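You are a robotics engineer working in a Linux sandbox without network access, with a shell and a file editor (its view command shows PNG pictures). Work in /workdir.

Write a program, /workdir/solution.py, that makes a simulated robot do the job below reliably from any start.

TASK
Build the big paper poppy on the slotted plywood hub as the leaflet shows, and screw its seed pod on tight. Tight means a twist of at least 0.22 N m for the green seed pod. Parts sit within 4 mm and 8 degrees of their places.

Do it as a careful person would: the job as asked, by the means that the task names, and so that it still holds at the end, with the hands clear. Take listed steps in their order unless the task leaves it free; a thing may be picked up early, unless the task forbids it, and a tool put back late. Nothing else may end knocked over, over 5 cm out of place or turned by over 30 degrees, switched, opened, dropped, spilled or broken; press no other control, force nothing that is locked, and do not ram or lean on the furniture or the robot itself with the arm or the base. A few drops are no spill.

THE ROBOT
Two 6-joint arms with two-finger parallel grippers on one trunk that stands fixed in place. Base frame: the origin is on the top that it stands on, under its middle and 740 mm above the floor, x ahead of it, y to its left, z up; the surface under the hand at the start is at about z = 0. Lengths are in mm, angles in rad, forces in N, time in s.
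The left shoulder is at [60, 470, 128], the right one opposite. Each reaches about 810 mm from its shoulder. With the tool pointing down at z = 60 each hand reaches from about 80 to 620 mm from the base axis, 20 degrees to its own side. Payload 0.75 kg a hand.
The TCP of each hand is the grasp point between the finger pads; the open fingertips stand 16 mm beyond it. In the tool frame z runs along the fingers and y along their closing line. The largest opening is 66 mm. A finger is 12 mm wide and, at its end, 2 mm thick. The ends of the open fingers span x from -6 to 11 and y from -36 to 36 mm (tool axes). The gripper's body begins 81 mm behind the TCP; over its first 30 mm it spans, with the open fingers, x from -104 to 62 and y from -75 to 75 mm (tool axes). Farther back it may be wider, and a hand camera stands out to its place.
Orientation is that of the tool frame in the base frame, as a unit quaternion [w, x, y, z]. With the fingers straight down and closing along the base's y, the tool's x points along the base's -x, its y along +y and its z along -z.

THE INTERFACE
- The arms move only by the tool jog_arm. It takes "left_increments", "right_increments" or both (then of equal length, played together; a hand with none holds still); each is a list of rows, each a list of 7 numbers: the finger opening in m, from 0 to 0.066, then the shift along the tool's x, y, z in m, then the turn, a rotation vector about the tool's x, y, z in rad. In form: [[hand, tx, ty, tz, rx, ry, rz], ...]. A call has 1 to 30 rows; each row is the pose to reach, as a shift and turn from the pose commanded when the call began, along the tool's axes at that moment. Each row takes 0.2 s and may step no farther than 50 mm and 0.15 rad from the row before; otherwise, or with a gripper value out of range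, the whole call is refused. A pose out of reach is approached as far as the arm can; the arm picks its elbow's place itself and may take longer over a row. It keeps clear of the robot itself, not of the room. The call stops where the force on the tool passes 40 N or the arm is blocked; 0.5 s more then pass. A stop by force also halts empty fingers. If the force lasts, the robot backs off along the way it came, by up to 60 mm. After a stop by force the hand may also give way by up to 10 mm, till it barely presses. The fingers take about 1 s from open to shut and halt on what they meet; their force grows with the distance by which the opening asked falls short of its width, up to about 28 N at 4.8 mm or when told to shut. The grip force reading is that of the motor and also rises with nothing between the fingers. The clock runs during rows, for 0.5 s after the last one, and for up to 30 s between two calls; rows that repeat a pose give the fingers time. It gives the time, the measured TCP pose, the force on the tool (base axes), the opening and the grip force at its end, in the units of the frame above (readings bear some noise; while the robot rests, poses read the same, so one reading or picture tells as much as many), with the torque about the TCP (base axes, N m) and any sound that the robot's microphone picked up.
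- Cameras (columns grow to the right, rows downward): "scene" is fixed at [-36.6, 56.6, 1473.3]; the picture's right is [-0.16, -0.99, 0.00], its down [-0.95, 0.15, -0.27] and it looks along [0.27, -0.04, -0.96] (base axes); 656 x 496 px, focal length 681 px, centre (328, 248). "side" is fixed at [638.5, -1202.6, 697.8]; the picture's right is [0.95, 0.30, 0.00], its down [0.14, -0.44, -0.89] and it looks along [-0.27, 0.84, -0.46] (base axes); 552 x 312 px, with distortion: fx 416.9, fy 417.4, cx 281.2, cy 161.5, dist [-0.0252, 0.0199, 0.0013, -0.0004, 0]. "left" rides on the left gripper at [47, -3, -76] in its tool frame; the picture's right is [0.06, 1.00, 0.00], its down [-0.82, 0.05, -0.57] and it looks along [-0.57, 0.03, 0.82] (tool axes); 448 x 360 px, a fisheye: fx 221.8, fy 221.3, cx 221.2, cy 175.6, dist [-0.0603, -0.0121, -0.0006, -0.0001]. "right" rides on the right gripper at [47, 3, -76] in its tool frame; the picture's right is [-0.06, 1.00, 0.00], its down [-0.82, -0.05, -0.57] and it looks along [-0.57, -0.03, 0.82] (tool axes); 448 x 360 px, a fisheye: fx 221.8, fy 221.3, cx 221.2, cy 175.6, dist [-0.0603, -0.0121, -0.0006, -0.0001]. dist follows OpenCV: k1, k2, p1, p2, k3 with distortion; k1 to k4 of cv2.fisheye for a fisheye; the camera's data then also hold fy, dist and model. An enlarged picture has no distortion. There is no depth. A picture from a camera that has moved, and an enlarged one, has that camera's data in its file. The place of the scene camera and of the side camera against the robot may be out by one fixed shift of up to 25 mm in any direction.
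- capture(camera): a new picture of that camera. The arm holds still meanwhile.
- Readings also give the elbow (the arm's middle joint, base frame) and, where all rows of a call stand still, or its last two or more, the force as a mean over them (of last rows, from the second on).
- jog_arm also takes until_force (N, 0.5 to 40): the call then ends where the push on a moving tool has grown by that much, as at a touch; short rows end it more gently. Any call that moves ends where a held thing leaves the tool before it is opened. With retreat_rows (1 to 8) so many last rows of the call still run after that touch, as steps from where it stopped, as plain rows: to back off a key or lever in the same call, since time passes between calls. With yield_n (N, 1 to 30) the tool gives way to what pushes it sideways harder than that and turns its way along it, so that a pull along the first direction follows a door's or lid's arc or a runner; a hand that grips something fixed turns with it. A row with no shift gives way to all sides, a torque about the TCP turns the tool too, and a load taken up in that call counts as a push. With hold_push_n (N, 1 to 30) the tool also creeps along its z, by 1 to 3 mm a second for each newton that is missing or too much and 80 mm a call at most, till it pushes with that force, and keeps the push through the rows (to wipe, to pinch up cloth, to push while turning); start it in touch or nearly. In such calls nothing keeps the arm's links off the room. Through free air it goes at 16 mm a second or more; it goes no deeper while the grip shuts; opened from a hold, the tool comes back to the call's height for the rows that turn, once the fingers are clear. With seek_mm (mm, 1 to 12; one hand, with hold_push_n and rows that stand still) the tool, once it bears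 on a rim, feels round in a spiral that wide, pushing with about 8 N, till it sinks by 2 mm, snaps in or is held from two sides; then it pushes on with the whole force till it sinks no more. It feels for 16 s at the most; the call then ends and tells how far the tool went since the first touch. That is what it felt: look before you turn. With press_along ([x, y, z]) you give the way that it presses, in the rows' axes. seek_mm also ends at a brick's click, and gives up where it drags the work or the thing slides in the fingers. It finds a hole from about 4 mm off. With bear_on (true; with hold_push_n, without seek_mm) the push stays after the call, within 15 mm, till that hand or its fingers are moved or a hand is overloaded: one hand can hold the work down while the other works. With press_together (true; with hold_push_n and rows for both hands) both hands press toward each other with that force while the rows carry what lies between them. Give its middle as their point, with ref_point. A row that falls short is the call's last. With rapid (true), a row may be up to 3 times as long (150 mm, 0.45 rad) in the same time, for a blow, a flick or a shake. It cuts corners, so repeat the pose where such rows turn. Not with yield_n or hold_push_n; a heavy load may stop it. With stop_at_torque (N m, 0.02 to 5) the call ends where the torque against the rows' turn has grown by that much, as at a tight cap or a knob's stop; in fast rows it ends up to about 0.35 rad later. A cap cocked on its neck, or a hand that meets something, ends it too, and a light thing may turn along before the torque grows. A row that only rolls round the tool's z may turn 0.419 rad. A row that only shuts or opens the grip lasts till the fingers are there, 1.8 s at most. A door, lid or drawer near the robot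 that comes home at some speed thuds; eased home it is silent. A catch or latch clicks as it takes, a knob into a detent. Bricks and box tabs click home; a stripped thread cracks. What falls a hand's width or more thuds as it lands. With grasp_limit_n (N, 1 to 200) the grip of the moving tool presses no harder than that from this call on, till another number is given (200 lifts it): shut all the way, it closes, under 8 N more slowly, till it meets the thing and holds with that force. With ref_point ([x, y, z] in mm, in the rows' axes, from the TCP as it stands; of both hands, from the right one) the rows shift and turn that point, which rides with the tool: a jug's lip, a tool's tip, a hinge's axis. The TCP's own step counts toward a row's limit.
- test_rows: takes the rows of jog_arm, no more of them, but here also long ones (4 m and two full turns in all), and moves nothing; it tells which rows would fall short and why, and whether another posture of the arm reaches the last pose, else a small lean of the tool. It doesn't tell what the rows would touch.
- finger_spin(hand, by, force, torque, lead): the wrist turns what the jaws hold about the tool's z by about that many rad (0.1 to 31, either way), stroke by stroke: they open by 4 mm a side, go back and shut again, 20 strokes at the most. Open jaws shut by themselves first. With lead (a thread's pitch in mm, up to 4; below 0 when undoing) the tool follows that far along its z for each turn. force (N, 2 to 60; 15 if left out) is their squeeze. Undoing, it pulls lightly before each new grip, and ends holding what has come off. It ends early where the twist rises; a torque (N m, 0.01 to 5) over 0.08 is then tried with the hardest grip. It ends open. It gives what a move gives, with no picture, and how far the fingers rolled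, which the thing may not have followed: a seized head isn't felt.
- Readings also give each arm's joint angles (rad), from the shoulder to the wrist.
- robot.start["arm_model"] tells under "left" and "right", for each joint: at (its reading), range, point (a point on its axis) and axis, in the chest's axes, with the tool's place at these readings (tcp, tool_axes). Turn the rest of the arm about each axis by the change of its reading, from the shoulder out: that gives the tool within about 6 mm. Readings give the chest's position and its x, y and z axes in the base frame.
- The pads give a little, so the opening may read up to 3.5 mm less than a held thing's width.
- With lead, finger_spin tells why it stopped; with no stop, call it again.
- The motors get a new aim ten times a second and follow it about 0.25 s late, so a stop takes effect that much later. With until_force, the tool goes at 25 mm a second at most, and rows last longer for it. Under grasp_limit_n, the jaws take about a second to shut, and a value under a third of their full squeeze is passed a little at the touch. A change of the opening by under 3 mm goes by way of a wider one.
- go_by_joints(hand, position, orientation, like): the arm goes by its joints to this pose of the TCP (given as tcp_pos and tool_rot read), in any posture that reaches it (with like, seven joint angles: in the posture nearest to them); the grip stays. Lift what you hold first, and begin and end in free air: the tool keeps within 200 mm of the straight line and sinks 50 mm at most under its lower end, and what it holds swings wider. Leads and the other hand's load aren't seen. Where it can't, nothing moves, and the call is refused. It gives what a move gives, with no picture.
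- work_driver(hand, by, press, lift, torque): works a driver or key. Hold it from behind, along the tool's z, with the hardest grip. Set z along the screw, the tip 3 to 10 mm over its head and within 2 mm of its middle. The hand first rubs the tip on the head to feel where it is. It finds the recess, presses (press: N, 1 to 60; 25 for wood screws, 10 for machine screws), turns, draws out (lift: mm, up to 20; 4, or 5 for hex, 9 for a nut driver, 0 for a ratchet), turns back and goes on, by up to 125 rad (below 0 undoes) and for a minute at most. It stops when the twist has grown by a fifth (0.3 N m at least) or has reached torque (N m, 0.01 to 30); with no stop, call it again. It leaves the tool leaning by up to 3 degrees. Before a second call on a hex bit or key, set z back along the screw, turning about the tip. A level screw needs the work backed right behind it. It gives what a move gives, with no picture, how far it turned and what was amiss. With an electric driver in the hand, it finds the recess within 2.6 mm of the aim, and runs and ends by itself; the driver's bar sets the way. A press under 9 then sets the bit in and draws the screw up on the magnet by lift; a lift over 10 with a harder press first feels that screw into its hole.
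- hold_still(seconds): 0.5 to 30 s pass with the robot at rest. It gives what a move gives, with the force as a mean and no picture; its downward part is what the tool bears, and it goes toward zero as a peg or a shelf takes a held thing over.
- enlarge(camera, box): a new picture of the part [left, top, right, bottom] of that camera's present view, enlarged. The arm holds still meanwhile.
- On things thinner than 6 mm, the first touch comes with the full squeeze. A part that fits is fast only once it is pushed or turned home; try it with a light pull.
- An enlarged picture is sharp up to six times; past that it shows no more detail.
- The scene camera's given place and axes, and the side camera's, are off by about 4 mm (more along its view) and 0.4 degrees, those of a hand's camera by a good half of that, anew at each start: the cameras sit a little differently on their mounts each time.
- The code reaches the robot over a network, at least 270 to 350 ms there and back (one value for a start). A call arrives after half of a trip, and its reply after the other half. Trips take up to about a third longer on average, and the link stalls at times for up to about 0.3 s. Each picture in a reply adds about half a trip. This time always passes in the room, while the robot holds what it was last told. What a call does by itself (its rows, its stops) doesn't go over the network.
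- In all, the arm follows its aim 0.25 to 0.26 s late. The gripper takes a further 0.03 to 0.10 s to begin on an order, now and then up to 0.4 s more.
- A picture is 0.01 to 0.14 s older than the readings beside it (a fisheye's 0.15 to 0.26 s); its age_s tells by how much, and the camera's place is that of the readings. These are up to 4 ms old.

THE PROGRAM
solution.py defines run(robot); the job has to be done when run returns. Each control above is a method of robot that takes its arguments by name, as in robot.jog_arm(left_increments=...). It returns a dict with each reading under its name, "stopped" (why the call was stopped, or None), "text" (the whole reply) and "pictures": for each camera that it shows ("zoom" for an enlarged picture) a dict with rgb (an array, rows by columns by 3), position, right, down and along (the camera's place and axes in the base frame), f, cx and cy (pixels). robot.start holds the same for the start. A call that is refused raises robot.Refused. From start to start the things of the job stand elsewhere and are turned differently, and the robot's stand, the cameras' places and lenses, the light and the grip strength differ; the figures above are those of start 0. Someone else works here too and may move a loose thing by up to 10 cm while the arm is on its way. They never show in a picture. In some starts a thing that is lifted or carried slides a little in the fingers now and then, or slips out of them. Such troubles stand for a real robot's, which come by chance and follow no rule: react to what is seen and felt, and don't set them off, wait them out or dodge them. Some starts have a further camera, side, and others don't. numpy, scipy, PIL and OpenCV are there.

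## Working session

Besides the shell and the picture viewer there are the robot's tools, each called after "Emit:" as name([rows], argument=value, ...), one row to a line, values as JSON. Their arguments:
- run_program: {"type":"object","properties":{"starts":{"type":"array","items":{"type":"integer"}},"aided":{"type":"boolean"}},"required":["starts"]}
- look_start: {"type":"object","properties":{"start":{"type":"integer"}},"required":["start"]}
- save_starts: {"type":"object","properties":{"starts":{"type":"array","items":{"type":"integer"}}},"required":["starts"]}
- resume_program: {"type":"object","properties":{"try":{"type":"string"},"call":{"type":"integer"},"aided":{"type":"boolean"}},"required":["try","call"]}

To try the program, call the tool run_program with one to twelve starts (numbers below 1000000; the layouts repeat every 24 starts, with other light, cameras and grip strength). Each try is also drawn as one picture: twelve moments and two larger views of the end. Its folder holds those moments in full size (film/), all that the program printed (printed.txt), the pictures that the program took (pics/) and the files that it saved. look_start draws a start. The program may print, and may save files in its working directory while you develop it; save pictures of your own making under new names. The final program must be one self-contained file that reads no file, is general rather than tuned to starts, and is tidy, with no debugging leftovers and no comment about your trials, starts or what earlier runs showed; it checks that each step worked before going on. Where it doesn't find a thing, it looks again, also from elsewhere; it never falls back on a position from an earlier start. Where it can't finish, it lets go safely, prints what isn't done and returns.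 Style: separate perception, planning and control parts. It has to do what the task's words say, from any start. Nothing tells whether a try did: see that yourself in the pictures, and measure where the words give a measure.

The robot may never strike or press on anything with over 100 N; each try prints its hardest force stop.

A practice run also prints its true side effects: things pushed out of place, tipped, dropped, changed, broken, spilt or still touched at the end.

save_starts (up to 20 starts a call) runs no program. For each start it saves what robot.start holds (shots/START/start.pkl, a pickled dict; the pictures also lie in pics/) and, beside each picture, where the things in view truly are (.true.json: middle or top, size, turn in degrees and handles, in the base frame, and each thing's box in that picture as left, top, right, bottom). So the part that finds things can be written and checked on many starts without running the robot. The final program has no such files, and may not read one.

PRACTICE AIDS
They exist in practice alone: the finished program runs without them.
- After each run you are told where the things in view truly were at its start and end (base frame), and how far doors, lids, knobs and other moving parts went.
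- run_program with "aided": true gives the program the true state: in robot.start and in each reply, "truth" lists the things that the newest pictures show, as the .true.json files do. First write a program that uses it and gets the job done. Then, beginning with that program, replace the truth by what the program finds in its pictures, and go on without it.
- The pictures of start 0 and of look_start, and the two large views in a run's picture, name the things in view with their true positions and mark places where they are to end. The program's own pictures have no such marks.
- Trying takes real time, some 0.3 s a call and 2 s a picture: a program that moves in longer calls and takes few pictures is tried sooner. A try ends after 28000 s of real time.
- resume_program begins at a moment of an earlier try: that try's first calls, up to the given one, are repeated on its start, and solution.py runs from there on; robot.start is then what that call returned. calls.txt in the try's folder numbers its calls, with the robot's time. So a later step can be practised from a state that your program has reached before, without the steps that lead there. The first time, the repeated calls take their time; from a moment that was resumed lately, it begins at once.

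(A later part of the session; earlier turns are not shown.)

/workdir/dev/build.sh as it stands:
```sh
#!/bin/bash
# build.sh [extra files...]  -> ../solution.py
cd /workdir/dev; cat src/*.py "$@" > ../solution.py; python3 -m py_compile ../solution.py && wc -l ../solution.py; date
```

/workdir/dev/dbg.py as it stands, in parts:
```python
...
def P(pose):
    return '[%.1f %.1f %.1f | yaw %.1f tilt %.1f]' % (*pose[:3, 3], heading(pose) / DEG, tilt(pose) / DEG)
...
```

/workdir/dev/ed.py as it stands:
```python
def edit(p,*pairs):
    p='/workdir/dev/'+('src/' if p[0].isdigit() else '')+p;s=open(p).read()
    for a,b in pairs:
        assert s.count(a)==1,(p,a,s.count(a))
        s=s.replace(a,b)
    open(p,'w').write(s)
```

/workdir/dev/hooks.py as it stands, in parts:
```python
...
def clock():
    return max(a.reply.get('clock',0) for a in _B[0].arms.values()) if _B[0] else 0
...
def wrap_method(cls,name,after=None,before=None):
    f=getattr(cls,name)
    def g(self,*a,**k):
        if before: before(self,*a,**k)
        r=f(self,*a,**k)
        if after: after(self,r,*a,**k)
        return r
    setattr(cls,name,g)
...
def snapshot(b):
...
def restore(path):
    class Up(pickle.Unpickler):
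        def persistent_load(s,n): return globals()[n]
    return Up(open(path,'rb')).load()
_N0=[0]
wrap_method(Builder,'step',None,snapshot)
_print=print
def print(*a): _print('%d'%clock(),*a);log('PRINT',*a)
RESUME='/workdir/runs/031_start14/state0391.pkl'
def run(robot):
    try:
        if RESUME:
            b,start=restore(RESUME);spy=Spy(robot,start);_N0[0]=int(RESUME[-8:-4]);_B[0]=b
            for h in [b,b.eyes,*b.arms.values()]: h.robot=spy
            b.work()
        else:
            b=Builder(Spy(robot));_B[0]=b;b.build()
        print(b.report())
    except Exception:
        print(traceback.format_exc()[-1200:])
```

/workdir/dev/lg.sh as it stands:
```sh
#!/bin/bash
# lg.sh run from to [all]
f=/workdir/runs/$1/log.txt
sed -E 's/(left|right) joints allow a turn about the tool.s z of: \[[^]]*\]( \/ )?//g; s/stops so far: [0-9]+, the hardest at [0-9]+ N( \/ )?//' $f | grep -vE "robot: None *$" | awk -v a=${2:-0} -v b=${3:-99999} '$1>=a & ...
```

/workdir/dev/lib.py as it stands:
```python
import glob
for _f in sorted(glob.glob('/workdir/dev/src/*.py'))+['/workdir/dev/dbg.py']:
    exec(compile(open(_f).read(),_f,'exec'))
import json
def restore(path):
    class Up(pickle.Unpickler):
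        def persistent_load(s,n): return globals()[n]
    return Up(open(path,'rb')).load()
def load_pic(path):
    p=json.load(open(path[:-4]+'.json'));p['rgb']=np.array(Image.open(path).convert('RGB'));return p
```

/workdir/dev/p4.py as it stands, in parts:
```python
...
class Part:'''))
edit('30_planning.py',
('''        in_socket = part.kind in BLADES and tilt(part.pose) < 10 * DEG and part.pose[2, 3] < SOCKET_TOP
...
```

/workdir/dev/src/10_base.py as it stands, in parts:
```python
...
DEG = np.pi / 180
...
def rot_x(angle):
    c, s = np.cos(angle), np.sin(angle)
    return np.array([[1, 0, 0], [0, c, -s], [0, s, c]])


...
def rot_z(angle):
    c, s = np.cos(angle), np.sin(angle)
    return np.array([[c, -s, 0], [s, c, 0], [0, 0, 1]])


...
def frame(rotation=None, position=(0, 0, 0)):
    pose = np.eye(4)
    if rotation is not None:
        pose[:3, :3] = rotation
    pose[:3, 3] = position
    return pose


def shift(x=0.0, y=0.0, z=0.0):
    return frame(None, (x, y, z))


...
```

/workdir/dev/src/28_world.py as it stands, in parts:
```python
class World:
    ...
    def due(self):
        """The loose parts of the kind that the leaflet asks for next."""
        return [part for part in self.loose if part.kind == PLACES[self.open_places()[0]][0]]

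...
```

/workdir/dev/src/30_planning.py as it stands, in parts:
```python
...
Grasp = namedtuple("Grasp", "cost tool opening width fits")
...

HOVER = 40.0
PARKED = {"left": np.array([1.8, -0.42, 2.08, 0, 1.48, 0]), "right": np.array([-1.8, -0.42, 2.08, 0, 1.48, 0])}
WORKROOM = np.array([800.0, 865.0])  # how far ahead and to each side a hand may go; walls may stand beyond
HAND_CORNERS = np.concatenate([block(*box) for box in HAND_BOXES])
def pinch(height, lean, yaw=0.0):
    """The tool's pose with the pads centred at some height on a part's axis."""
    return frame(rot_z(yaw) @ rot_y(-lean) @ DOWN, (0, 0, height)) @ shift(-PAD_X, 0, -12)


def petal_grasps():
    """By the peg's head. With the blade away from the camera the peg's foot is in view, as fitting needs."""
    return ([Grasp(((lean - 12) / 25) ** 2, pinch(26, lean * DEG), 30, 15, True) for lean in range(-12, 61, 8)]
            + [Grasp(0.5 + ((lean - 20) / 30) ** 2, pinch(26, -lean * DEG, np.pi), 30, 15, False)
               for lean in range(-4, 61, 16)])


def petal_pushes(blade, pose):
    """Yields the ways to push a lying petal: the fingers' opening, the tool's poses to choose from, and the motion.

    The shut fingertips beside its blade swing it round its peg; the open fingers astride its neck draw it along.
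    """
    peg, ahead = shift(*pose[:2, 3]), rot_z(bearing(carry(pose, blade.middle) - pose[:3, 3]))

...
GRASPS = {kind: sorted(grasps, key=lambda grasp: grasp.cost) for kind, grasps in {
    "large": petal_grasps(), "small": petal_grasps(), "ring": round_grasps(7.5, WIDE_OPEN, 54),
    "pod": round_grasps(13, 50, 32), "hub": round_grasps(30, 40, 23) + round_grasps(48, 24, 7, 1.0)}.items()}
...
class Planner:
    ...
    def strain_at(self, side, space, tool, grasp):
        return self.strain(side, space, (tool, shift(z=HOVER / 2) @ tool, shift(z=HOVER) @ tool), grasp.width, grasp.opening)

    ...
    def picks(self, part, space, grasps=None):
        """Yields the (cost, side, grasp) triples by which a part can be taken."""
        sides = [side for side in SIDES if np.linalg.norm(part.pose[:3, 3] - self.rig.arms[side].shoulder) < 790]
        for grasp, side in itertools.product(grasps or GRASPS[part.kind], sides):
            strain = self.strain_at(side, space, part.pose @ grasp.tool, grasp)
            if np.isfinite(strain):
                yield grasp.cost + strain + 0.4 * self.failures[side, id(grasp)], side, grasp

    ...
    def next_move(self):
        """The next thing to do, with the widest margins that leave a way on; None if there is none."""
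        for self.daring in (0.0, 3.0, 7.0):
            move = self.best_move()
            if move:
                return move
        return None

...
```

```bash
cd /workdir/dev; python3 - <<'E'
from ed import edit
edit('30_planning.py',('''    """By the peg's head. With the blade away from the camera the peg's foot is in view, as fitting needs."""
    return ([Grasp(((lean - 12) / 25) ** 2, pinch(26, lean * DEG), 30, 15, True) for lean in range(-12, 61, 8)]
            + [Grasp(0.5 + ((lean - 20) / 30) ** 2, pinch(26, -lean * DEG, np.pi), 30, 15, False)
               for lean in range(-4, 61, 16)])
''','''    """By the peg's head. With the blade away from the camera the peg's foot is in view, as fitting needs.

    Reversed and canted grasps only serve to carry a petal to a better spot.
    """
    plain = [Grasp(((lean - 12) / 25) ** 2, pinch(26, lean * DEG), 30, 15, True) for lean in range(-12, 61, 8)]
    reverse = [Grasp(0.5 + ((lean - 20) / 30) ** 2, pinch(26, -lean * DEG, np.pi), 30, 15, False)
               for lean in range(-4, 61, 16)]
    canted = [Grasp(LAST_RESORT + abs(cant) / 20 + abs(lean - 24) / 40, shift(z=27) @ frame(rot_x(cant * DEG)) @ tool, 32, 17, False)
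              for cant in (20, -20, 35, -35) for lean in (4, 20, 36, 52)
              for tool in (pinch(0, lean * DEG), pinch(0, -lean * DEG, np.pi))]
    return plain + reverse + canted
'''),
('''HOVER = 40.0
''','''HOVER = 40.0
LAST_RESORT = 4.0  # grasps that cost this much are weighed only where no cheaper one will do
'''),
('''        for grasp, side in itertools.product(grasps or GRASPS[part.kind], sides):
            strain = self.strain_at(side, space, part.pose @ grasp.tool, grasp)
            if np.isfinite(strain):
                yield''','''        found = False
        for grasp, side in itertools.product(grasps or GRASPS[part.kind], sides):
            if found and grasp.cost >= LAST_RESORT:
                return
            strain = self.strain_at(side, space, part.pose @ grasp.tool, grasp)
            if np.isfinite(strain):
                found = found or grasp.cost < LAST_RESORT
                yield'''))
E
cat > a_p4.py <<'E'
exec(open('/workdir/dev/lib.py').read())
for path,pose in (('/workdir/runs/036_start14/state0411.pkl',None),('/workdir/runs/036_start14/state0406.pkl','r'),('/workdir/runs/035_start16/state0328.pkl',None),('/workdir/runs/035_start16/state0308.pkl',None)):
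    b,st=restore(path);pl=b.planner;p=b.world.due()[0]
    if pose: p.pose=pickle.load(open('/dev/null','rb')) if 0 else restore('/workdir/runs/036_start14/loose005.pkl')[2].pose@frame(rot_z(0))
    t=time.time();m=pl.next_move()
    print(P(p.pose),pl.daring,None if m is None else (m.side,round(m.cost,1),round(m.grasp.cost,1),m.grasp.opening,P(m.goal),P(p.pose@m.grasp.tool)),round(time.time()-t,1))
E
python3 a_p4.py; sed -i "s#^RESUME=.*#RESUME='/workdir/runs/031_start14/state0391.pkl'#" hooks.py; ./build.sh dbg.py hooks.py
```

```text
[174.1 -364.2 3.3 | yaw -57.2 tilt 40.8] 0.0 ('right', np.float64(8.7), 6.0, 32, '[45.1 -199.5 3.9 | yaw -40.0 tilt 41.0]', '[185.3 -374.6 35.0 | yaw -38.0 tilt 153.4]') 0.9
[179.0 -349.4 5.4 | yaw -60.6 tilt 45.9] 7.0 ('right', np.float64(10.0), 6.5, 32, '[157.9 -226.5 3.9 | yaw 180.0 tilt 41.0]', '[171.0 -362.5 34.9 | yaw -57.0 tilt 163.7]') 1.6
[90.0 348.0 1.4 | yaw -87.5 tilt 20.7] 0.0 ('left', np.float64(8.8), 6.2, 32, '[521.4 311.2 2.2 | yaw 60.0 tilt 22.0]', '[98.4 333.3 35.1 | yaw 95.0 tilt 141.2]') 0.8
[75.1 352.6 2.2 | yaw -120.0 tilt 22.0] 3.0 ('left', np.float64(9.5), 0.1, 0.0, '[75.1 352.6 2.2 | yaw -90.0 tilt 22.0]', '[-13.6 337.7 23.2 | yaw 60.0 tilt 165.0]') 1.6
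2528 ../solution.py
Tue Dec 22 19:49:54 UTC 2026
```

```bash
cd /workdir/dev; python3 - <<'E'
s=open('hooks.py').read()
s=s.replace("RESUME='/workdir/runs/031_start14/state0391.pkl'","RESUME=None")
s=s.replace("wrap_method(Builder,'step',None,snapshot)","""_SB=[0]
def _limit(b):
    _SB[0]+=1
    if _SB[0]>=5 and not RESUME or _SB[0]>=8: b.recover_limit=True
wrap_method(Builder,'recover',lambda s,r:_limit(s))
def _before(b):
    snapshot(b)
    if getattr(b,'recover_limit',0) and not RESUME or clock()>1900: raise RuntimeError('dev limit')
wrap_method(Builder,'step',None,_before)""")
s=s.replace("print(traceback.format_exc()[-1200:])","print(traceback.format_exc()[-700:] if 'dev limit' not in traceback.format_exc()[-40:] else 'dev limit')")
open('hooks.py','w').write(s)
E
./build.sh dbg.py hooks.py
```

```text
2536 ../solution.py
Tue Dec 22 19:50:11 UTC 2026
```

Emit:
run_program(starts=[3,14,15,16,18,19,20,21,22,23,31,34], aided=true)

```text
start 3: the program ran to its end; ended at 1177 s after 633 calls; force stops 0; side effects: none; picture: runs/037_start3/film.png
truly, at the start (base frame, mm): slotted plywood hub middle [475.0, -131.0, 30.0], turned -84.0 degrees; large red petal middle [187.0, 322.0, 8.0], turned 117.0 degrees; large red petal middle [502.0, 375.0, 8.0], turned 128.0 degrees; large red petal middle [318.0, 93.0, 36.0], turned 93.0 degrees; large red petal middle [490.0, 101.0, 36.0], turned 93.0 degrees; small orange petal middle [109.0, -281.0, 9.0], turned 116.0 degrees; small orange petal middle [492.0, -309.0, 12.0], turned -69.0 degrees; small orange petal middle [212.0, -565.0, 9.0], turned 108.0 degrees; small orange petal middle [565.0, -495.0, 9.0], turned 116.0 degrees; black stamen ring middle [153.0, 101.0, 6.0], turned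 172.0 degrees; green seed pod middle [342.0, -181.0, 15.0], turned 166.0 degrees; small petal board middle [381.0, -383.0, 14.0], turned -104.0 degrees; large petal board middle [403.0, 116.0, 14.0], turned -87.0 degrees; leaflet middle [696.0, -151.0, 133.0], turned -89.0 degrees; notebook middle [690.0, -720.0, 7.0], turned -82.0 degrees
truly, at the end (base frame, mm): slotted plywood hub middle [197.0, 47.0, 30.0], turned -32.0 degrees; large red petal middle [253.0, 137.0, 30.0], turned 58.0 degrees; large red petal middle [141.0, -44.0, 30.0], turned -122.0 degrees; large red petal middle [107.0, 102.0, 30.0], turned 148.0 degrees; large red petal middle [287.0, -9.0, 30.0], turned -32.0 degrees; small orange petal middle [267.0, 62.0, 49.0], turned 13.0 degrees; small orange petal middle [181.0, 116.0, 49.0], turned 103.0 degrees; small orange petal middle [127.0, 31.0, 49.0], turned -167.0 degrees; small orange petal middle [213.0, -23.0, 49.0], turned -77.0 degrees; black stamen ring middle [198.0, 47.0, 44.0], turned 136.0 degrees; green seed pod middle [197.0, 47.0, 65.0], turned 91.0 degrees
604 Setback: the right arm can't reach there.
721 Setback: the right arm can't reach there.
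749 Setback: the right arm can't reach there.
1176 The poppy is built, and its seed pod has borne a twist of 0.44 N m.

start 14: the program ran to its end; ended at 922 s after 488 calls; force stops 0; side effects: none; picture: runs/037_start14/film.png
truly, at the start (base frame, mm): slotted plywood hub middle [300.0, -50.0, 30.0], turned -90.0 degrees; large red petal middle [250.0, 394.0, 8.0], turned 84.0 degrees; large red petal middle [408.0, 357.0, 8.0], turned -1.0 degrees; large red petal middle [217.0, 214.0, 36.0], turned 79.0 degrees; large red petal middle [385.0, 180.0, 36.0], turned 79.0 degrees; small orange petal middle [69.0, -198.0, 9.0], turned 24.0 degrees; small orange petal middle [481.0, -63.0, 9.0], turned 61.0 degrees; small orange petal middle [213.0, -400.0, 12.0], turned -30.0 degrees; small orange petal middle [464.0, -338.0, 9.0], turned -23.0 degrees; black stamen ring middle [177.0, -37.0, 6.0], turned -10.0 degrees; green seed pod middle [410.0, 33.0, 15.0], turned 74.0 degrees; large petal board middle [305.0, 215.0, 14.0], turned -101.0 degrees; small petal board middle [304.0, -304.0, 14.0], turned -90.0 degrees; leaflet middle [663.0, -78.0, 133.0], turned -89.0 degrees
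truly, at the end (base frame, mm): slotted plywood hub middle [238.0, -26.0, 30.0], turned -88.0 degrees; large red petal middle [343.0, -23.0, 30.0], turned 2.0 degrees; large red petal middle [235.0, 80.0, 30.0], turned 92.0 degrees; large red petal middle [132.0, -28.0, 30.0], turned -178.0 degrees; large red petal middle [240.0, -131.0, 30.0], turned -88.0 degrees; small orange petal middle [291.0, -76.0, 47.0], turned -43.0 degrees; small orange petal middle [188.0, -79.0, 47.0], turned -133.0 degrees; small orange petal middle [288.0, 28.0, 47.0], turned 47.0 degrees; small orange petal middle [472.0, -275.0, 21.0], turned -151.0 degrees; black stamen ring middle [74.0, 127.0, 6.0], turned -10.0 degrees; green seed pod middle [462.0, 67.0, 15.0], turned 74.0 degrees; small petal board middle [309.0, -294.0, 14.0], turned -92.0 degrees; leaflet middle [663.0, -78.0, 133.0], turned -89.0 degrees; notebook middle [640.0, -620.0, 7.0], turned -82.0 degrees
484 Setback: the right arm stopped: stopped in row 8 (right hand): the held thing left the tool; the commanded pose is now the measured one.
819 Setback: the fingers missed the small petal.
850 Setback: the small petal has moved.
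885 Setback: the right arm can't reach there.
918 Setback: the fingers missed the small petal.
922 dev limit

start 15: the program ran to its end; ended at 1257 s after 656 calls; force stops 0; side effects: none; picture: runs/037_start15/film.png
truly, at the start (base frame, mm): slotted plywood hub middle [336.0, 39.0, 30.0], turned -179.0 degrees; large red petal middle [255.0, 519.0, 8.0], turned -164.0 degrees; large red petal middle [474.0, 549.0, 8.0], turned 179.0 degrees; large red petal middle [182.0, 257.0, 16.0], turned -79.0 degrees; large red petal middle [401.0, 232.0, 36.0], turned 80.0 degrees; small orange petal middle [305.0, -142.0, 53.0], turned -89.0 degrees; small orange petal middle [520.0, 40.0, 9.0], turned -43.0 degrees; small orange petal middle [164.0, -319.0, 9.0], turned 156.0 degrees; small orange petal middle [540.0, -328.0, 9.0], turned 108.0 degrees; black stamen ring middle [174.0, -1.0, 6.0], turned -169.0 degrees; green seed pod middle [525.0, -114.0, 15.0], turned -153.0 degrees; large petal board middle [319.0, 265.0, 14.0], turned -100.0 degrees; small petal board middle [375.0, -159.0, 14.0], turned -89.0 degrees
truly, at the end (base frame, mm): slotted plywood hub middle [226.0, 41.0, 30.0], turned 167.0 degrees; large red petal middle [329.0, 18.0, 30.0], turned -13.0 degrees; large red petal middle [202.0, -63.0, 30.0], turned -103.0 degrees; large red petal middle [248.0, 144.0, 30.0], turned 77.0 degrees; large red petal middle [122.0, 64.0, 30.0], turned 167.0 degrees; small orange petal middle [286.0, 79.0, 49.0], turned 32.0 degrees; small orange petal middle [165.0, 3.0, 49.0], turned -148.0 degrees; small orange petal middle [187.0, 101.0, 49.0], turned 122.0 degrees; small orange petal middle [263.0, -20.0, 49.0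], turned -58.0 degrees; black stamen ring middle [225.0, 41.0, 44.0], turned 120.0 degrees; green seed pod middle [226.0, 41.0, 65.0], turned 2.0 degrees
108 Setback: the stamen ring has moved.
154 Setback: the right arm can't reach there.
1256 The poppy is built, and its seed pod has borne a twist of 0.35 N m.

start 16: the program ran to its end; ended at 1199 s after 628 calls; force stops 0; side effects: none; picture: runs/037_start16/film.png
truly, at the start (base frame, mm): slotted plywood hub middle [141.0, 108.0, 30.0], turned 1.0 degrees; large red petal middle [204.0, 603.0, 8.0], turned 80.0 degrees; large red petal middle [407.0, 490.0, 36.0], turned 90.0 degrees; large red petal middle [46.0, 305.0, 8.0], turned -122.0 degrees; large red petal middle [434.0, 301.0, 21.0], turned 159.0 degrees; small orange petal middle [117.0, -158.0, 9.0], turned -167.0 degrees; small orange petal middle [473.0, 85.0, 9.0], turned 94.0 degrees; small orange petal middle [170.0, -327.0, 9.0], turned 12.0 degrees; small orange petal middle [483.0, -290.0, 9.0], turned -5.0 degrees; black stamen ring middle [138.0, -40.0, 6.0], turned 103.0 degrees; green seed pod middle [307.0, 108.0, 15.0], turned -170.0 degrees; large petal board middle [321.0, 363.0, 14.0], turned -90.0 degrees; small petal board middle [304.0, -154.0, 14.0], turned -90.0 degrees; leaflet middle [667.0, 69.0, 133.0], turned -90.0 degrees
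truly, at the end (base frame, mm): slotted plywood hub middle [224.0, 55.0, 30.0], turned 49.0 degrees; large red petal middle [145.0, 125.0, 30.0], turned 139.0 degrees; large red petal middle [294.0, 135.0, 30.0], turned 49.0 degrees; large red petal middle [155.0, -25.0, 30.0], turned -131.0 degrees; large red petal middle [304.0, -15.0, 30.0], turned -41.0 degrees; small orange petal middle [295.0, 60.0, 49.0], turned 4.0 degrees; small orange petal middle [153.0, 51.0, 49.0], turned -177.0 degrees; small orange petal middle [228.0, -16.0, 49.0], turned -88.0 degrees; small orange petal middle [220.0, 126.0, 49.0], turned 94.0 degrees; black stamen ring middle [225.0, 54.0, 44.0], turned -24.0 degrees; green seed pod middle [224.0, 55.0, 65.0], turned 44.0 degrees
1198 The poppy is built, and its seed pod has borne a twist of 0.46 N m.

start 18: the program ran to its end; ended at 1248 s after 660 calls; force stops 0; side effects: pp large3 is still touched; picture: runs/037_start18/film.png
truly, at the start (base frame, mm): slotted plywood hub middle [406.0, -93.0, 30.0], turned -50.0 degrees; large red petal middle [113.0, 307.0, 8.0], turned 93.0 degrees; large red petal middle [453.0, 343.0, 8.0], turned -38.0 degrees; large red petal middle [285.0, 94.0, 36.0], turned 90.0 degrees; large red petal middle [457.0, 94.0, 36.0], turned 90.0 degrees; small orange petal middle [179.0, -40.0, 9.0], turned 103.0 degrees; small orange petal middle [469.0, -419.0, 53.0], turned -100.0 degrees; small orange petal middle [120.0, -210.0, 9.0], turned -112.0 degrees; small orange petal middle [526.0, -538.0, 9.0], turned 87.0 degrees; black stamen ring middle [280.0, -251.0, 6.0], turned 1.0 degrees; green seed pod middle [427.0, -246.0, 15.0], turned -13.0 degrees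; large petal board middle [371.0, 113.0, 14.0], turned -90.0 degrees; small petal board middle [398.0, -425.0, 14.0], turned -100.0 degrees; leaflet middle [655.0, -223.0, 133.0], turned -86.0 degrees
truly, at the end (base frame, mm): slotted plywood hub middle [199.0, -72.0, 30.0], turned -33.0 degrees; large red petal middle [287.0, -130.0, 30.0], turned -33.0 degrees; large red petal middle [256.0, 16.0, 30.0], turned 57.0 degrees; large red petal middle [141.0, -161.0, 30.0], turned -123.0 degrees; large red petal middle [110.0, -14.0, 30.0], turned 147.0 degrees; small orange petal middle [128.0, -87.0, 49.0], turned -168.0 degrees; small orange petal middle [185.0, -2.0, 49.0], turned 101.0 degrees; small orange petal middle [269.0, -58.0, 49.0], turned 12.0 degrees; small orange petal middle [213.0, -142.0, 49.0], turned -78.0 degrees; black stamen ring middle [199.0, -73.0, 44.0], turned -58.0 degrees; green seed pod middle [199.0, -72.0, 65.0], turned -147.0 degrees
291 Setback: something has slipped in the right hand.
1247 The poppy is built, and its seed pod has borne a twist of 0.34 N m.

start 19: the program ran to its end; ended at 1241 s after 642 calls; force stops 0; side effects: none; picture: runs/037_start19/film.png
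truly, at the start (base frame, mm): slotted plywood hub middle [424.0, 151.0, 30.0], turned 40.0 degrees; large red petal middle [264.0, 588.0, 8.0], turned 20.0 degrees; large red petal middle [546.0, 556.0, 8.0], turned 96.0 degrees; large red petal middle [250.0, 345.0, 36.0], turned 93.0 degrees; large red petal middle [422.0, 353.0, 36.0], turned 93.0 degrees; small orange petal middle [24.0, 132.0, 9.0], turned 175.0 degrees; small orange petal middle [440.0, -110.0, 9.0], turned -136.0 degrees; small orange petal middle [173.0, -286.0, 9.0], turned -18.0 degrees; small orange petal middle [445.0, -320.0, 9.0], turned 5.0 degrees; black stamen ring middle [233.0, 151.0, 6.0], turned -118.0 degrees; green seed pod middle [182.0, -15.0, 15.0], turned 124.0 degrees; large petal board middle [335.0, 368.0, 14.0], turned -87.0 degrees; small petal board middle [274.0, -163.0, 14.0], turned -101.0 degrees; leaflet middle [656.0, 112.0, 133.0], turned -89.0 degrees
truly, at the end (base frame, mm): slotted plywood hub middle [270.0, 60.0, 30.0], turned 16.0 degrees; large red petal middle [168.0, 31.0, 30.0], turned -164.0 degrees; large red petal middle [299.0, -42.0, 30.0], turned -74.0 degrees; large red petal middle [372.0, 89.0, 30.0], turned 16.0 degrees; large red petal middle [241.0, 162.0, 30.0], turned 106.0 degrees; small orange petal middle [304.0, 122.0, 49.0], turned 61.0 degrees; small orange petal middle [235.0, -3.0, 49.0], turned -119.0 degrees; small orange petal middle [207.0, 94.0, 49.0], turned 151.0 degrees; small orange petal middle [332.0, 24.0, 49.0], turned -29.0 degrees; black stamen ring middle [270.0, 59.0, 44.0], turned 78.0 degrees; green seed pod middle [270.0, 60.0, 65.0], turned -54.0 degrees
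1240 The poppy is built, and its seed pod has borne a twist of 0.36 N m.

start 20: the program ran to its end; ended at 1238 s after 663 calls; force stops 0; side effects: none; picture: runs/037_start20/film.png
truly, at the start (base frame, mm): slotted plywood hub middle [328.0, 117.0, 30.0], turned 120.0 degrees; large red petal middle [328.0, 510.0, 10.0], turned -171.0 degrees; large red petal middle [525.0, 591.0, 8.0], turned -148.0 degrees; large red petal middle [106.0, 310.0, 8.0], turned 115.0 degrees; large red petal middle [484.0, 325.0, 36.0], turned 77.0 degrees; small orange petal middle [159.0, -99.0, 9.0], turned -102.0 degrees; small orange petal middle [494.0, -147.0, 9.0], turned -87.0 degrees; small orange petal middle [528.0, 10.0, 9.0], turned 28.0 degrees; small orange petal middle [449.0, -311.0, 9.0], turned -32.0 degrees; black stamen ring middle [137.0, 33.0, 6.0], turned 14.0 degrees; green seed pod middle [273.0, -288.0, 15.0], turned -102.0 degrees; small petal board middle [300.0, -108.0, 14.0], turned -84.0 degrees; large petal board middle [404.0, 362.0, 14.0], turned -103.0 degrees; leaflet middle [700.0, 62.0, 133.0], turned -91.0 degrees
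truly, at the end (base frame, mm): slotted plywood hub middle [190.0, 73.0, 30.0], turned 155.0 degrees; large red petal middle [235.0, 169.0, 30.0], turned 65.0 degrees; large red petal middle [145.0, -23.0, 30.0], turned -115.0 degrees; large red petal middle [94.0, 118.0, 30.0], turned 155.0 degrees; large red petal middle [286.0, 28.0, 30.0], turned -25.0 degrees; small orange petal middle [214.0, 6.0, 49.0], turned -70.0 degrees; small orange petal middle [123.0, 49.0, 49.0], turned -160.0 degrees; small orange petal middle [166.0, 141.0, 49.0], turned 110.0 degrees; small orange petal middle [257.0, 97.0, 49.0], turned 20.0 degrees; black stamen ring middle [191.0, 74.0, 44.0], turned -11.0 degrees; green seed pod middle [190.0, 73.0, 65.0], turned -171.0 degrees
1238 The poppy is built, and its seed pod has borne a twist of 0.36 N m.

start 21: the program ran to its end; ended at 1194 s after 646 calls; force stops 0; side effects: none; picture: runs/037_start21/film.png
truly, at the start (base frame, mm): slotted plywood hub middle [473.0, 34.0, 30.0], turned 93.0 degrees; large red petal middle [261.0, 488.0, 8.0], turned 163.0 degrees; large red petal middle [463.0, 405.0, 9.0], turned -43.0 degrees; large red petal middle [268.0, 247.0, 36.0], turned 84.0 degrees; large red petal middle [439.0, 228.0, 36.0], turned 84.0 degrees; small orange petal middle [28.0, -139.0, 9.0], turned 135.0 degrees; small orange petal middle [471.0, -186.0, 11.0], turned -134.0 degrees; small orange petal middle [259.0, -382.0, 9.0], turned 49.0 degrees; small orange petal middle [423.0, -346.0, 9.0], turned 4.0 degrees; black stamen ring middle [272.0, 5.0, 6.0], turned -44.0 degrees; green seed pod middle [186.0, -16.0, 15.0], turned -68.0 degrees; small petal board middle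 [346.0, -184.0, 14.0], turned -99.0 degrees; large petal board middle [355.0, 256.0, 14.0], turned -96.0 degrees; leaflet middle [701.0, 95.0, 133.0], turned -94.0 degrees
truly, at the end (base frame, mm): slotted plywood hub middle [244.0, 41.0, 30.0], turned 64.0 degrees; large red petal middle [290.0, 136.0, 30.0], turned 64.0 degrees; large red petal middle [149.0, 87.0, 30.0], turned 154.0 degrees; large red petal middle [339.0, -5.0, 30.0], turned -26.0 degrees; large red petal middle [197.0, -54.0, 30.0], turned -116.0 degrees; small orange petal middle [312.0, 64.0, 49.0], turned 19.0 degrees; small orange petal middle [176.0, 18.0, 49.0], turned -161.0 degrees; small orange petal middle [267.0, -27.0, 49.0], turned -71.0 degrees; small orange petal middle [221.0, 109.0, 49.0], turned 109.0 degrees; black stamen ring middle [243.0, 41.0, 44.0], turned 108.0 degrees; green seed pod middle [244.0, 41.0, 65.0], turned 72.0 degrees
1193 The poppy is built, and its seed pod has borne a twist of 0.46 N m.

start 22: the program ran to its end; ended at 1253 s after 663 calls; force stops 0; side effects: none; picture: runs/037_start22/film.png
truly, at the start (base frame, mm): slotted plywood hub middle [314.0, -1.0, 30.0], turned 0.0 degrees; large red petal middle [285.0, 511.0, 8.0], turned 33.0 degrees; large red petal middle [617.0, 381.0, 8.0], turned -92.0 degrees; large red petal middle [273.0, 273.0, 36.0], turned 87.0 degrees; large red petal middle [465.0, 187.0, 18.0], turned 67.0 degrees; small orange petal middle [155.0, -120.0, 9.0], turned -9.0 degrees; small orange petal middle [508.0, -174.0, 9.0], turned -32.0 degrees; small orange petal middle [209.0, -246.0, 9.0], turned 114.0 degrees; small orange petal middle [399.0, -375.0, 9.0], turned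 154.0 degrees; black stamen ring middle [295.0, 121.0, 6.0], turned 100.0 degrees; green seed pod middle [492.0, -31.0, 15.0], turned -20.0 degrees; large petal board middle [360.0, 286.0, 14.0], turned -93.0 degrees; small petal board middle [336.0, -188.0, 14.0], turned -89.0 degrees; leaflet middle [699.0, -68.0, 133.0], turned -86.0 degrees
truly, at the end (base frame, mm): slotted plywood hub middle [239.0, 43.0, 30.0], turned 53.0 degrees; large red petal middle [175.0, -41.0, 30.0], turned -127.0 degrees; large red petal middle [155.0, 107.0, 30.0], turned 143.0 degrees; large red petal middle [303.0, 128.0, 30.0], turned 53.0 degrees; large red petal middle [323.0, -21.0, 30.0], turned -37.0 degrees; small orange petal middle [230.0, 114.0, 49.0], turned 98.0 degrees; small orange petal middle [168.0, 34.0, 49.0], turned -172.0 degrees; small orange petal middle [310.0, 53.0, 49.0], turned 8.0 degrees; small orange petal middle [248.0, -28.0, 49.0], turned -83.0 degrees; black stamen ring middle [239.0, 42.0, 44.0], turned -21.0 degrees; green seed pod middle [239.0, 43.0, 65.0], turned -129.0 degrees
118 Setback: the fingers missed the stamen ring.
1252 The poppy is built, and its seed pod has borne a twist of 0.34 N m.

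start 23: the program ran to its end; ended at 1253 s after 731 calls; force stops 0; side effects: none; picture: runs/037_start23/film.png
truly, at the start (base frame, mm): slotted plywood hub middle [394.0, 168.0, 30.0], turned -103.0 degrees; large red petal middle [297.0, 594.0, 8.0], turned 111.0 degrees; large red petal middle [508.0, 561.0, 8.0], turned 8.0 degrees; large red petal middle [223.0, 347.0, 36.0], turned 89.0 degrees; large red petal middle [395.0, 344.0, 36.0], turned 89.0 degrees; small orange petal middle [168.0, 28.0, 9.0], turned 0.0 degrees; small orange petal middle [423.0, -86.0, 53.0], turned -90.0 degrees; small orange petal middle [200.0, -286.0, 9.0], turned -12.0 degrees; small orange petal middle [510.0, -294.0, 9.0], turned -15.0 degrees; black stamen ring middle [233.0, 165.0, 6.0], turned -3.0 degrees; green seed pod middle [386.0, 40.0, 15.0], turned -83.0 degrees; small petal board middle [354.0, -104.0, 14.0], turned -90.0 degrees; large petal board middle [309.0, 364.0, 14.0], turned -91.0 degrees; leaflet middle [607.0, 148.0, 133.0], turned -94.0 degrees
truly, at the end (base frame, mm): slotted plywood hub middle [205.0, 83.0, 30.0], turned -107.0 degrees; large red petal middle [104.0, 114.0, 30.0], turned 163.0 degrees; large red petal middle [306.0, 53.0, 30.0], turned -17.0 degrees; large red petal middle [174.0, -18.0, 30.0], turned -107.0 degrees; large red petal middle [236.0, 185.0, 30.0], turned 73.0 degrees; small orange petal middle [172.0, 147.0, 49.0], turned 118.0 degrees; small orange petal middle [142.0, 50.0, 49.0], turned -152.0 degrees; small orange petal middle [238.0, 20.0, 49.0], turned -62.0 degrees; small orange petal middle [268.0, 117.0, 49.0], turned 28.0 degrees; black stamen ring middle [206.0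, 83.0, 44.0], turned -143.0 degrees; green seed pod middle [205.0, 83.0, 65.0], turned 66.0 degrees
1253 The poppy is built, and its seed pod has borne a twist of 0.39 N m.

start 31: the program ran to its end; ended at 1099 s after 579 calls; force stops 0; side effects: none; picture: runs/037_start31/film.png
truly, at the start (base frame, mm): slotted plywood hub middle [385.0, 59.0, 30.0], turned -174.0 degrees; large red petal middle [297.0, 477.0, 8.0], turned -12.0 degrees; large red petal middle [588.0, 440.0, 8.0], turned -174.0 degrees; large red petal middle [95.0, 219.0, 8.0], turned 167.0 degrees; large red petal middle [466.0, 252.0, 36.0], turned 92.0 degrees; small orange petal middle [124.0, -144.0, 9.0], turned -124.0 degrees; small orange petal middle [472.0, -165.0, 22.0], turned 136.0 degrees; small orange petal middle [270.0, -391.0, 9.0], turned -15.0 degrees; small orange petal middle [432.0, -416.0, 9.0], turned 130.0 degrees; black stamen ring middle [176.0, 12.0, 6.0], turned -5.0 degrees; green seed pod middle [516.0, -32.0, 15.0], turned -140.0 degrees; large petal board middle [379.0, 269.0, 14.0], turned -88.0 degrees; small petal board middle [354.0, -204.0, 14.0], turned -90.0 degrees; leaflet middle [686.0, 7.0, 133.0], turned -83.0 degrees
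truly, at the end (base frame, mm): slotted plywood hub middle [284.0, 39.0, 30.0], turned 154.0 degrees; large red petal middle [379.0, -8.0, 30.0], turned -26.0 degrees; large red petal middle [237.0, -56.0, 30.0], turned -116.0 degrees; large red petal middle [331.0, 134.0, 30.0], turned 64.0 degrees; large red petal middle [190.0, 86.0, 30.0], turned 154.0 degrees; small orange petal middle [352.0, 61.0, 49.0], turned 18.0 degrees; small orange petal middle [307.0, -29.0, 49.0], turned -72.0 degrees; small orange petal middle [217.0, 16.0, 49.0], turned -161.0 degrees; small orange petal middle [262.0, 107.0, 49.0], turned 109.0 degrees; black stamen ring middle [285.0, 38.0, 44.0], turned -153.0 degrees; green seed pod middle [284.0, 39.0, 65.0], turned 119.0 degrees
1098 The poppy is built, and its seed pod has borne a twist of 0.38 N m.

start 34: the program ran to its end; ended at 1191 s after 634 calls; force stops 0; side effects: none; picture: runs/037_start34/film.png
truly, at the start (base frame, mm): slotted plywood hub middle [370.0, 5.0, 30.0], turned 92.0 degrees; large red petal middle [274.0, 444.0, 10.0], turned -16.0 degrees; large red petal middle [544.0, 539.0, 8.0], turned 36.0 degrees; large red petal middle [281.0, 197.0, 23.0], turned 102.0 degrees; large red petal middle [451.0, 287.0, 17.0], turned -144.0 degrees; small orange petal middle [171.0, -120.0, 9.0], turned -36.0 degrees; small orange petal middle [465.0, -164.0, 17.0], turned -177.0 degrees; small orange petal middle [218.0, -341.0, 9.0], turned 102.0 degrees; small orange petal middle [390.0, -406.0, 9.0], turned -103.0 degrees; black stamen ring middle [76.0, 182.0, 6.0], turned 25.0 degrees; green seed pod middle [496.0, 60.0, 15.0], turned 73.0 degrees; small petal board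 middle [354.0, -204.0, 14.0], turned -90.0 degrees; large petal board middle [359.0, 306.0, 14.0], turned -87.0 degrees; leaflet middle [671.0, 129.0, 133.0], turned -96.0 degrees
truly, at the end (base frame, mm): slotted plywood hub middle [237.0, 62.0, 30.0], turned 96.0 degrees; large red petal middle [132.0, 51.0, 30.0], turned -174.0 degrees; large red petal middle [226.0, 168.0, 30.0], turned 96.0 degrees; large red petal middle [343.0, 74.0, 30.0], turned 6.0 degrees; large red petal middle [249.0, -43.0, 30.0], turned -84.0 degrees; small orange petal middle [293.0, 17.0, 49.0], turned -39.0 degrees; small orange petal middle [192.0, 7.0, 49.0], turned -129.0 degrees; small orange petal middle [182.0, 107.0, 49.0], turned 141.0 degrees; small orange petal middle [282.0, 118.0, 49.0], turned 51.0 degrees; black stamen ring middle [238.0, 63.0, 44.0], turned -88.0 degrees; green seed pod middle [237.0, 62.0, 65.0], turned -109.0 degrees
1190 The poppy is built, and its seed pod has borne a twist of 0.34 N m.
```

```bash
cd /workdir/dev; ./lg.sh 037_start18 225 345 | head -50; echo; ./lg.sh 037_start18 1150 1260 | tail -14
```

```text
 225   sink [403.2 -89.2  42.8] [ 0.6 -0.1  1.9]
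 227   gap 23.20 23.20
 236   close_in [1.3, -0.4, -2.0] [-0.3, 0.6, -1.1]
 237   sink [197.  -45.6  41.1] [ 0.1 -0.1 -0.7]
 237   let go  [ 0.1 -0.1 -0.7]
 241 STEP call 107 fitted []
 251 SURVEY 5 missing [] hub [196.8 -47.1 0.0 | yaw 38.8 tilt 0.0]
 251 PLAN left large [278.6 36.4 2.2 | yaw 90.0 tilt 22.0]->0 [237.4 -14.6 4.0 | yaw 38.8 tilt 0.0] cost 0.3 lean 12
 259   inspected [281.6 40.7 14.8 | yaw 89.3 tilt 6.6] T[285.0 39.2 12.2 | yaw 90.0 tilt 5.0]
 259 PLAN right large [281.6 40.7 14.8 | yaw 89.3 tilt 6.6]->0 [237.4 -14.6 4.0 | yaw 38.8 tilt 0.0] cost 0.3 lean 12
 287   close_in [2.3, 0.8, -0.1] [-0.1, -2.0, -2.1] [1.3, 2.2, 3.0] [0.1, 0.8, 0.2]
 288   sink [281.3  44.5  48.4] [0.2 0.  1.2]
 289   gap 14.90 23.10
 291 PRINT Setback: something has slipped in the right hand.
 295 STEP call 128 fitted []
 304 SURVEY 6 missing [] hub [196.8 -47.1 0.0 | yaw 38.8 tilt 0.0]
 304 PLAN left large [276.1 18.5 2.2 | yaw 90.0 tilt 22.0]->4 [156.3 -79.7 4.0 | yaw -141.2 tilt 0.0] cost 0.4 lean 12
 315   inspected [279.4 15.9 14.9 | yaw 89.9 tilt 22.9] T[283.0 14.5 15.3 | yaw 91.0 tilt 23.0]
 315 PLAN left large [279.4 15.9 14.9 | yaw 89.9 tilt 22.9]->4 [156.3 -79.7 4.0 | yaw -141.2 tilt 0.0] cost 0.4 lean 12
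 322   close_in [0.0, -0.8, 0.1]
 324   sink [279.8  30.7  49.1] [-0.2 -0.2  0.9]
 326   gap 14.90 22.60
 337   grip True (-0.3 -0.9 -0.2 deg, 0.96 0.04 1.21 mm) T[144.2 -93.7 43.4 | yaw -141.0 tilt 1.0] [138.7 -92.7 45.6 | yaw -141.8 tilt 0.6]
 337   offset [21.3  0.4 38.6] kin [22.   0.  39.9]

1208   roll 0.16 (0.03,) {} stopped False j6 -2.31 Mz 0.29 [ 1.5  2.3 16.7] z 69.77
1209   bear_down [193.9 -74.9  69.8] [ 2.4  2.7 20.7]
1211   roll 0.16 (0.03,) {} stopped False j6 -2.17 Mz 0.27 [ 2.2  2.7 14.9] z 65.09
1216   pod height 0.09 [195.3 -70.7 -1.5 | yaw 50.6 tilt 0.0] T[198.0 -69.0 50.0 | yaw -152.0 tilt 0.0]
1219   close_in [-0.0, -0.4, 0.2]
1221   gap 32.80 22.80
1222   bear_down [194.4 -71.9  77.6] [ 0.6 -0.7 14.7]
1222    robot: stopped in row 2 (right hand): the torque grew by the amount asked; the commanded pose is now the measured one 
1223   roll 2.75 (0.1, 1.25) {'stop_at_torque': 0.16} stopped True j6 -2.73 Mz -0.21 [-0.5 -1.2 -0.1] z 75.94
1226   bear_down [194.  -73.2  75.9] [ 1.   0.7 13.8]
1228   roll 0.16 (0.03,) {} stopped False j6 -2.59 Mz 0.41 [ 1.4  0.6 12.3] z 73.95
1232   roll -0.17 () {} stopped False j6 -2.74 Mz -0.03 [-0.5 -3.1  0.2] z 74.27
1233   pod height -0.11 [195.6 -73.6 -1.7 | yaw 55.5 tilt 0.0] T[198.0 -72.0 50.0 | yaw -147.0 tilt 0.0]
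1247 PRINT The poppy is built, and its seed pod has borne a twist of 0.34 N m.
```

View /workdir/runs/037_start18/film.png

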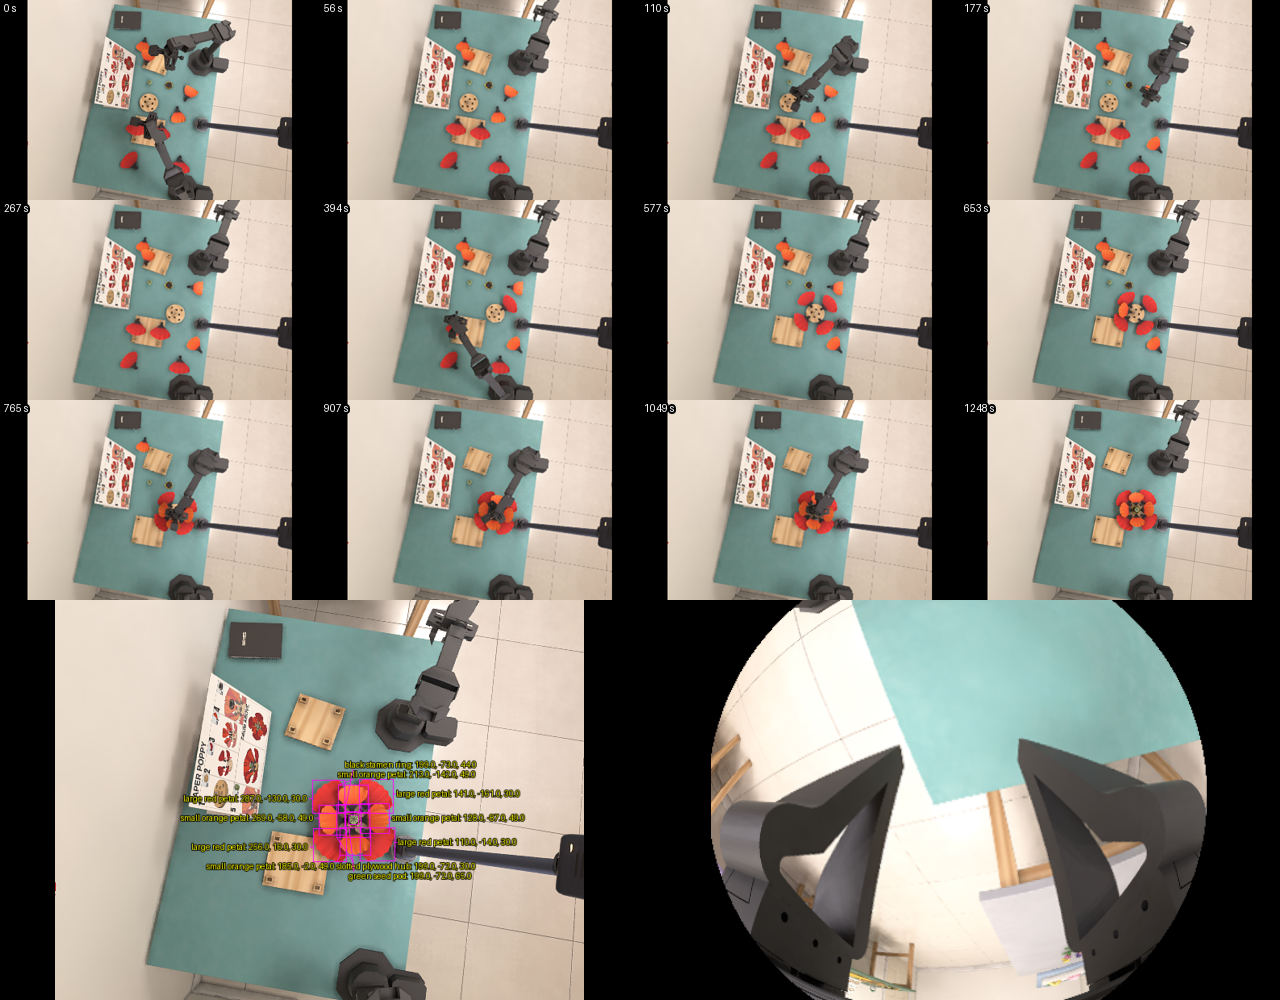

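```bash
cd /workdir/dev; ./lg.sh 037_start18 240 1260 | grep -E "SURVEY|pod height" | sed -E 's/missing \[\] //; s/tilt 0.0//g' | cut -c1-90; ./lg.sh 037_start18 1130 1212 | cut -c1-130 | tail -32
```

```text
 251 SURVEY 5 hub [196.8 -47.1 0.0 | yaw 38.8 ]
 304 SURVEY 6 hub [196.8 -47.1 0.0 | yaw 38.8 ]
 373 SURVEY 7 hub [197.6 -49.5 2.4 | yaw 39.7 ]
 457 SURVEY 8 hub [196.7 -50.6 1.7 | yaw 39.9 ]
 515 SURVEY 9 hub [198.2 -48.9 1.9 | yaw 40.0 ]
 580 SURVEY 10 hub [196.6 -48.6 1.5 | yaw 40.5 ]
 652 SURVEY 11 hub [197.5 -48.3 -2.4 | yaw 40.8 ]
 725 SURVEY 12 hub [197.6 -48.8 1.7 | yaw 41.0 ]
 794 SURVEY 13 hub [196.6 -53.0 -2.3 | yaw 41.1 ]
 860 SURVEY 14 hub [198.7 -53.0 -2.0 | yaw 41.0 ]
 927 SURVEY 15 hub [197.2 -52.7 -1.9 | yaw 41.1 ]
 995 SURVEY 16 hub [198.1 -52.8 -2.1 | yaw 41.2 ]
1010   pod height 8.29 [198.3 -52.8 -2.1 | yaw 41.3 ] T[202.0 -52.0 58.0 | yaw -147.0 ]
1033   pod height 6.30 [198.0 -54.7 -1.9 | yaw 41.3 ] T[201.0 -54.0 57.0 | yaw -101.0 ]
1053   pod height 5.28 [197.9 -58.2 -1.9 | yaw 40.7 ] T[201.0 -57.0 55.0 | yaw -56.0 ]
1071   pod height 4.06 [197.1 -62.2 -2.0 | yaw 41.0 ] T[200.0 -61.0 54.0 | yaw -10.0 ]
1088   pod height 2.91 [197.2 -63.8 -2.0 | yaw 41.1 ] T[200.0 -63.0 53.0 | yaw 35.0 ]
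1106   pod height 1.94 [197.5 -65.0 -2.0 | yaw 41.3 ] T[200.0 -64.0 52.0 | yaw 82.0 ]
1132   pod height 0.80 [197.6 -65.5 -1.8 | yaw 41.1 ] T[201.0 -64.0 51.0 | yaw 128.0 ]
1166   pod height -0.21 [198.0 -66.2 -2.0 | yaw 42.4 ] T[201.0 -65.0 50.0 | yaw -153.0 ]
1189   pod height -0.01 [198.3 -71.1 -1.9 | yaw 46.4 ] T[201.0 -70.0 50.0 | yaw -153.0 ]
1216   pod height 0.09 [195.3 -70.7 -1.5 | yaw 50.6 ] T[198.0 -69.0 50.0 | yaw -152.0 ]
1233   pod height -0.11 [195.6 -73.6 -1.7 | yaw 55.5 ] T[198.0 -72.0 50.0 | yaw -147.0 ]
1141   close_in [-1.1, 0.4, -0.5] [0.9, -0.8, 0.5] [0.3, 0.8, 0.1] [-0.3, 0.1, -0.9]
1143   gap 32.30 23.00
1144   bear_down [197.  -65.1  76.8] [ 0.6  0.  16. ]
1153   roll 2.75 (0.1, 1.25) {'stop_at_torque': 0.16} stopped False j6 -0.02 Mz 0.09 [ 1.1  0.5 14.3] z 75.91
1153    robot: stopped in row 24 (right hand): the torque grew by the amount asked; the commanded pose is now the measured one 
1159   roll 2.75 (0.1, 1.25) {'stop_at_torque': 0.16} stopped True j6 2.20 Mz -0.07 [-1.  -0.4  0. ] z 74.65
1166   pod height -0.21 [198.0 -66.2 -2.0 | yaw 42.4 tilt 0.0] T[201.0 -65.0 50.0 | yaw -153.0 tilt 0.0]
1168   close_in [0.5, 0.4, 0.0]
1170   gap 32.10 22.60
1172   bear_down [197.7 -67.4  75.4] [ 0.4 -0.1 14.2]
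1172    robot: stopped in row 3 (right hand): the torque grew by the amount asked; the commanded pose is now the measured one 
1173   roll 2.75 (0.1, 1.25) {'stop_at_torque': 0.16} stopped True j6 -2.72 Mz -0.05 [ 0.2 -0.3 -0.1] z 73.92
1175   bear_down [196.7 -69.1  73.8] [ 1.7  4.1 14.2]
1177   roll 0.16 (0.03,) {} stopped False j6 -2.58 Mz 0.30 [ 1.7  1.  13.6] z 72.10
1179   bear_down [196.5 -69.3  72.1] [ 0.9  0.4 16.6]
1181   roll 0.16 (0.03,) {} stopped False j6 -2.44 Mz 0.35 [ 0.4  2.5 14.6] z 71.12
1182   bear_down [196.1 -69.1  71. ] [ 0.6  2.9 17.8]
1184   roll 0.16 (0.03,) {} stopped False j6 -2.30 Mz 0.31 [ 1.   3.2 13.6] z 65.86
1189   pod height -0.01 [198.3 -71.1 -1.9 | yaw 46.4 tilt 0.0] T[201.0 -70.0 50.0 | yaw -153.0 tilt 0.0]
1192   close_in [-0.4, -0.5, -0.0]
1194   gap 32.60 23.00
1195   bear_down [196.4 -73.5  76.7] [ 0.9  0.3 15.1]
1195    robot: stopped in row 2 (right hand): the torque grew by the amount asked; the commanded pose is now the measured one 
1196   roll 2.75 (0.1, 1.25) {'stop_at_torque': 0.16} stopped True j6 -2.72 Mz -0.08 [-0.1 -0.5 -0.5] z 75.72
1199   bear_down [195.1 -74.7  75.8] [ 1.3 -0.7 15.5]
1201   roll 0.16 (0.03,) {} stopped False j6 -2.59 Mz 0.35 [-0.1  0.6 13.8] z 74.02
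1202   bear_down [195.  -74.7  73.9] [ 0.4 -0.9 16.9]
1204   roll 0.16 (0.03,) {} stopped False j6 -2.45 Mz 0.31 [ 1.   0.5 14.7] z 72.13
1206   bear_down [194.2 -74.6  72. ] [-0.1 -1.1 18.6]
1208   roll 0.16 (0.03,) {} stopped False j6 -2.31 Mz 0.29 [ 1.5  2.3 16.7] z 69.77
1209   bear_down [193.9 -74.9  69.8] [ 2.4  2.7 20.7]
1211   roll 0.16 (0.03,) {} stopped False j6 -2.17 Mz 0.27 [ 2.2  2.7 14.9] z 65.09
```

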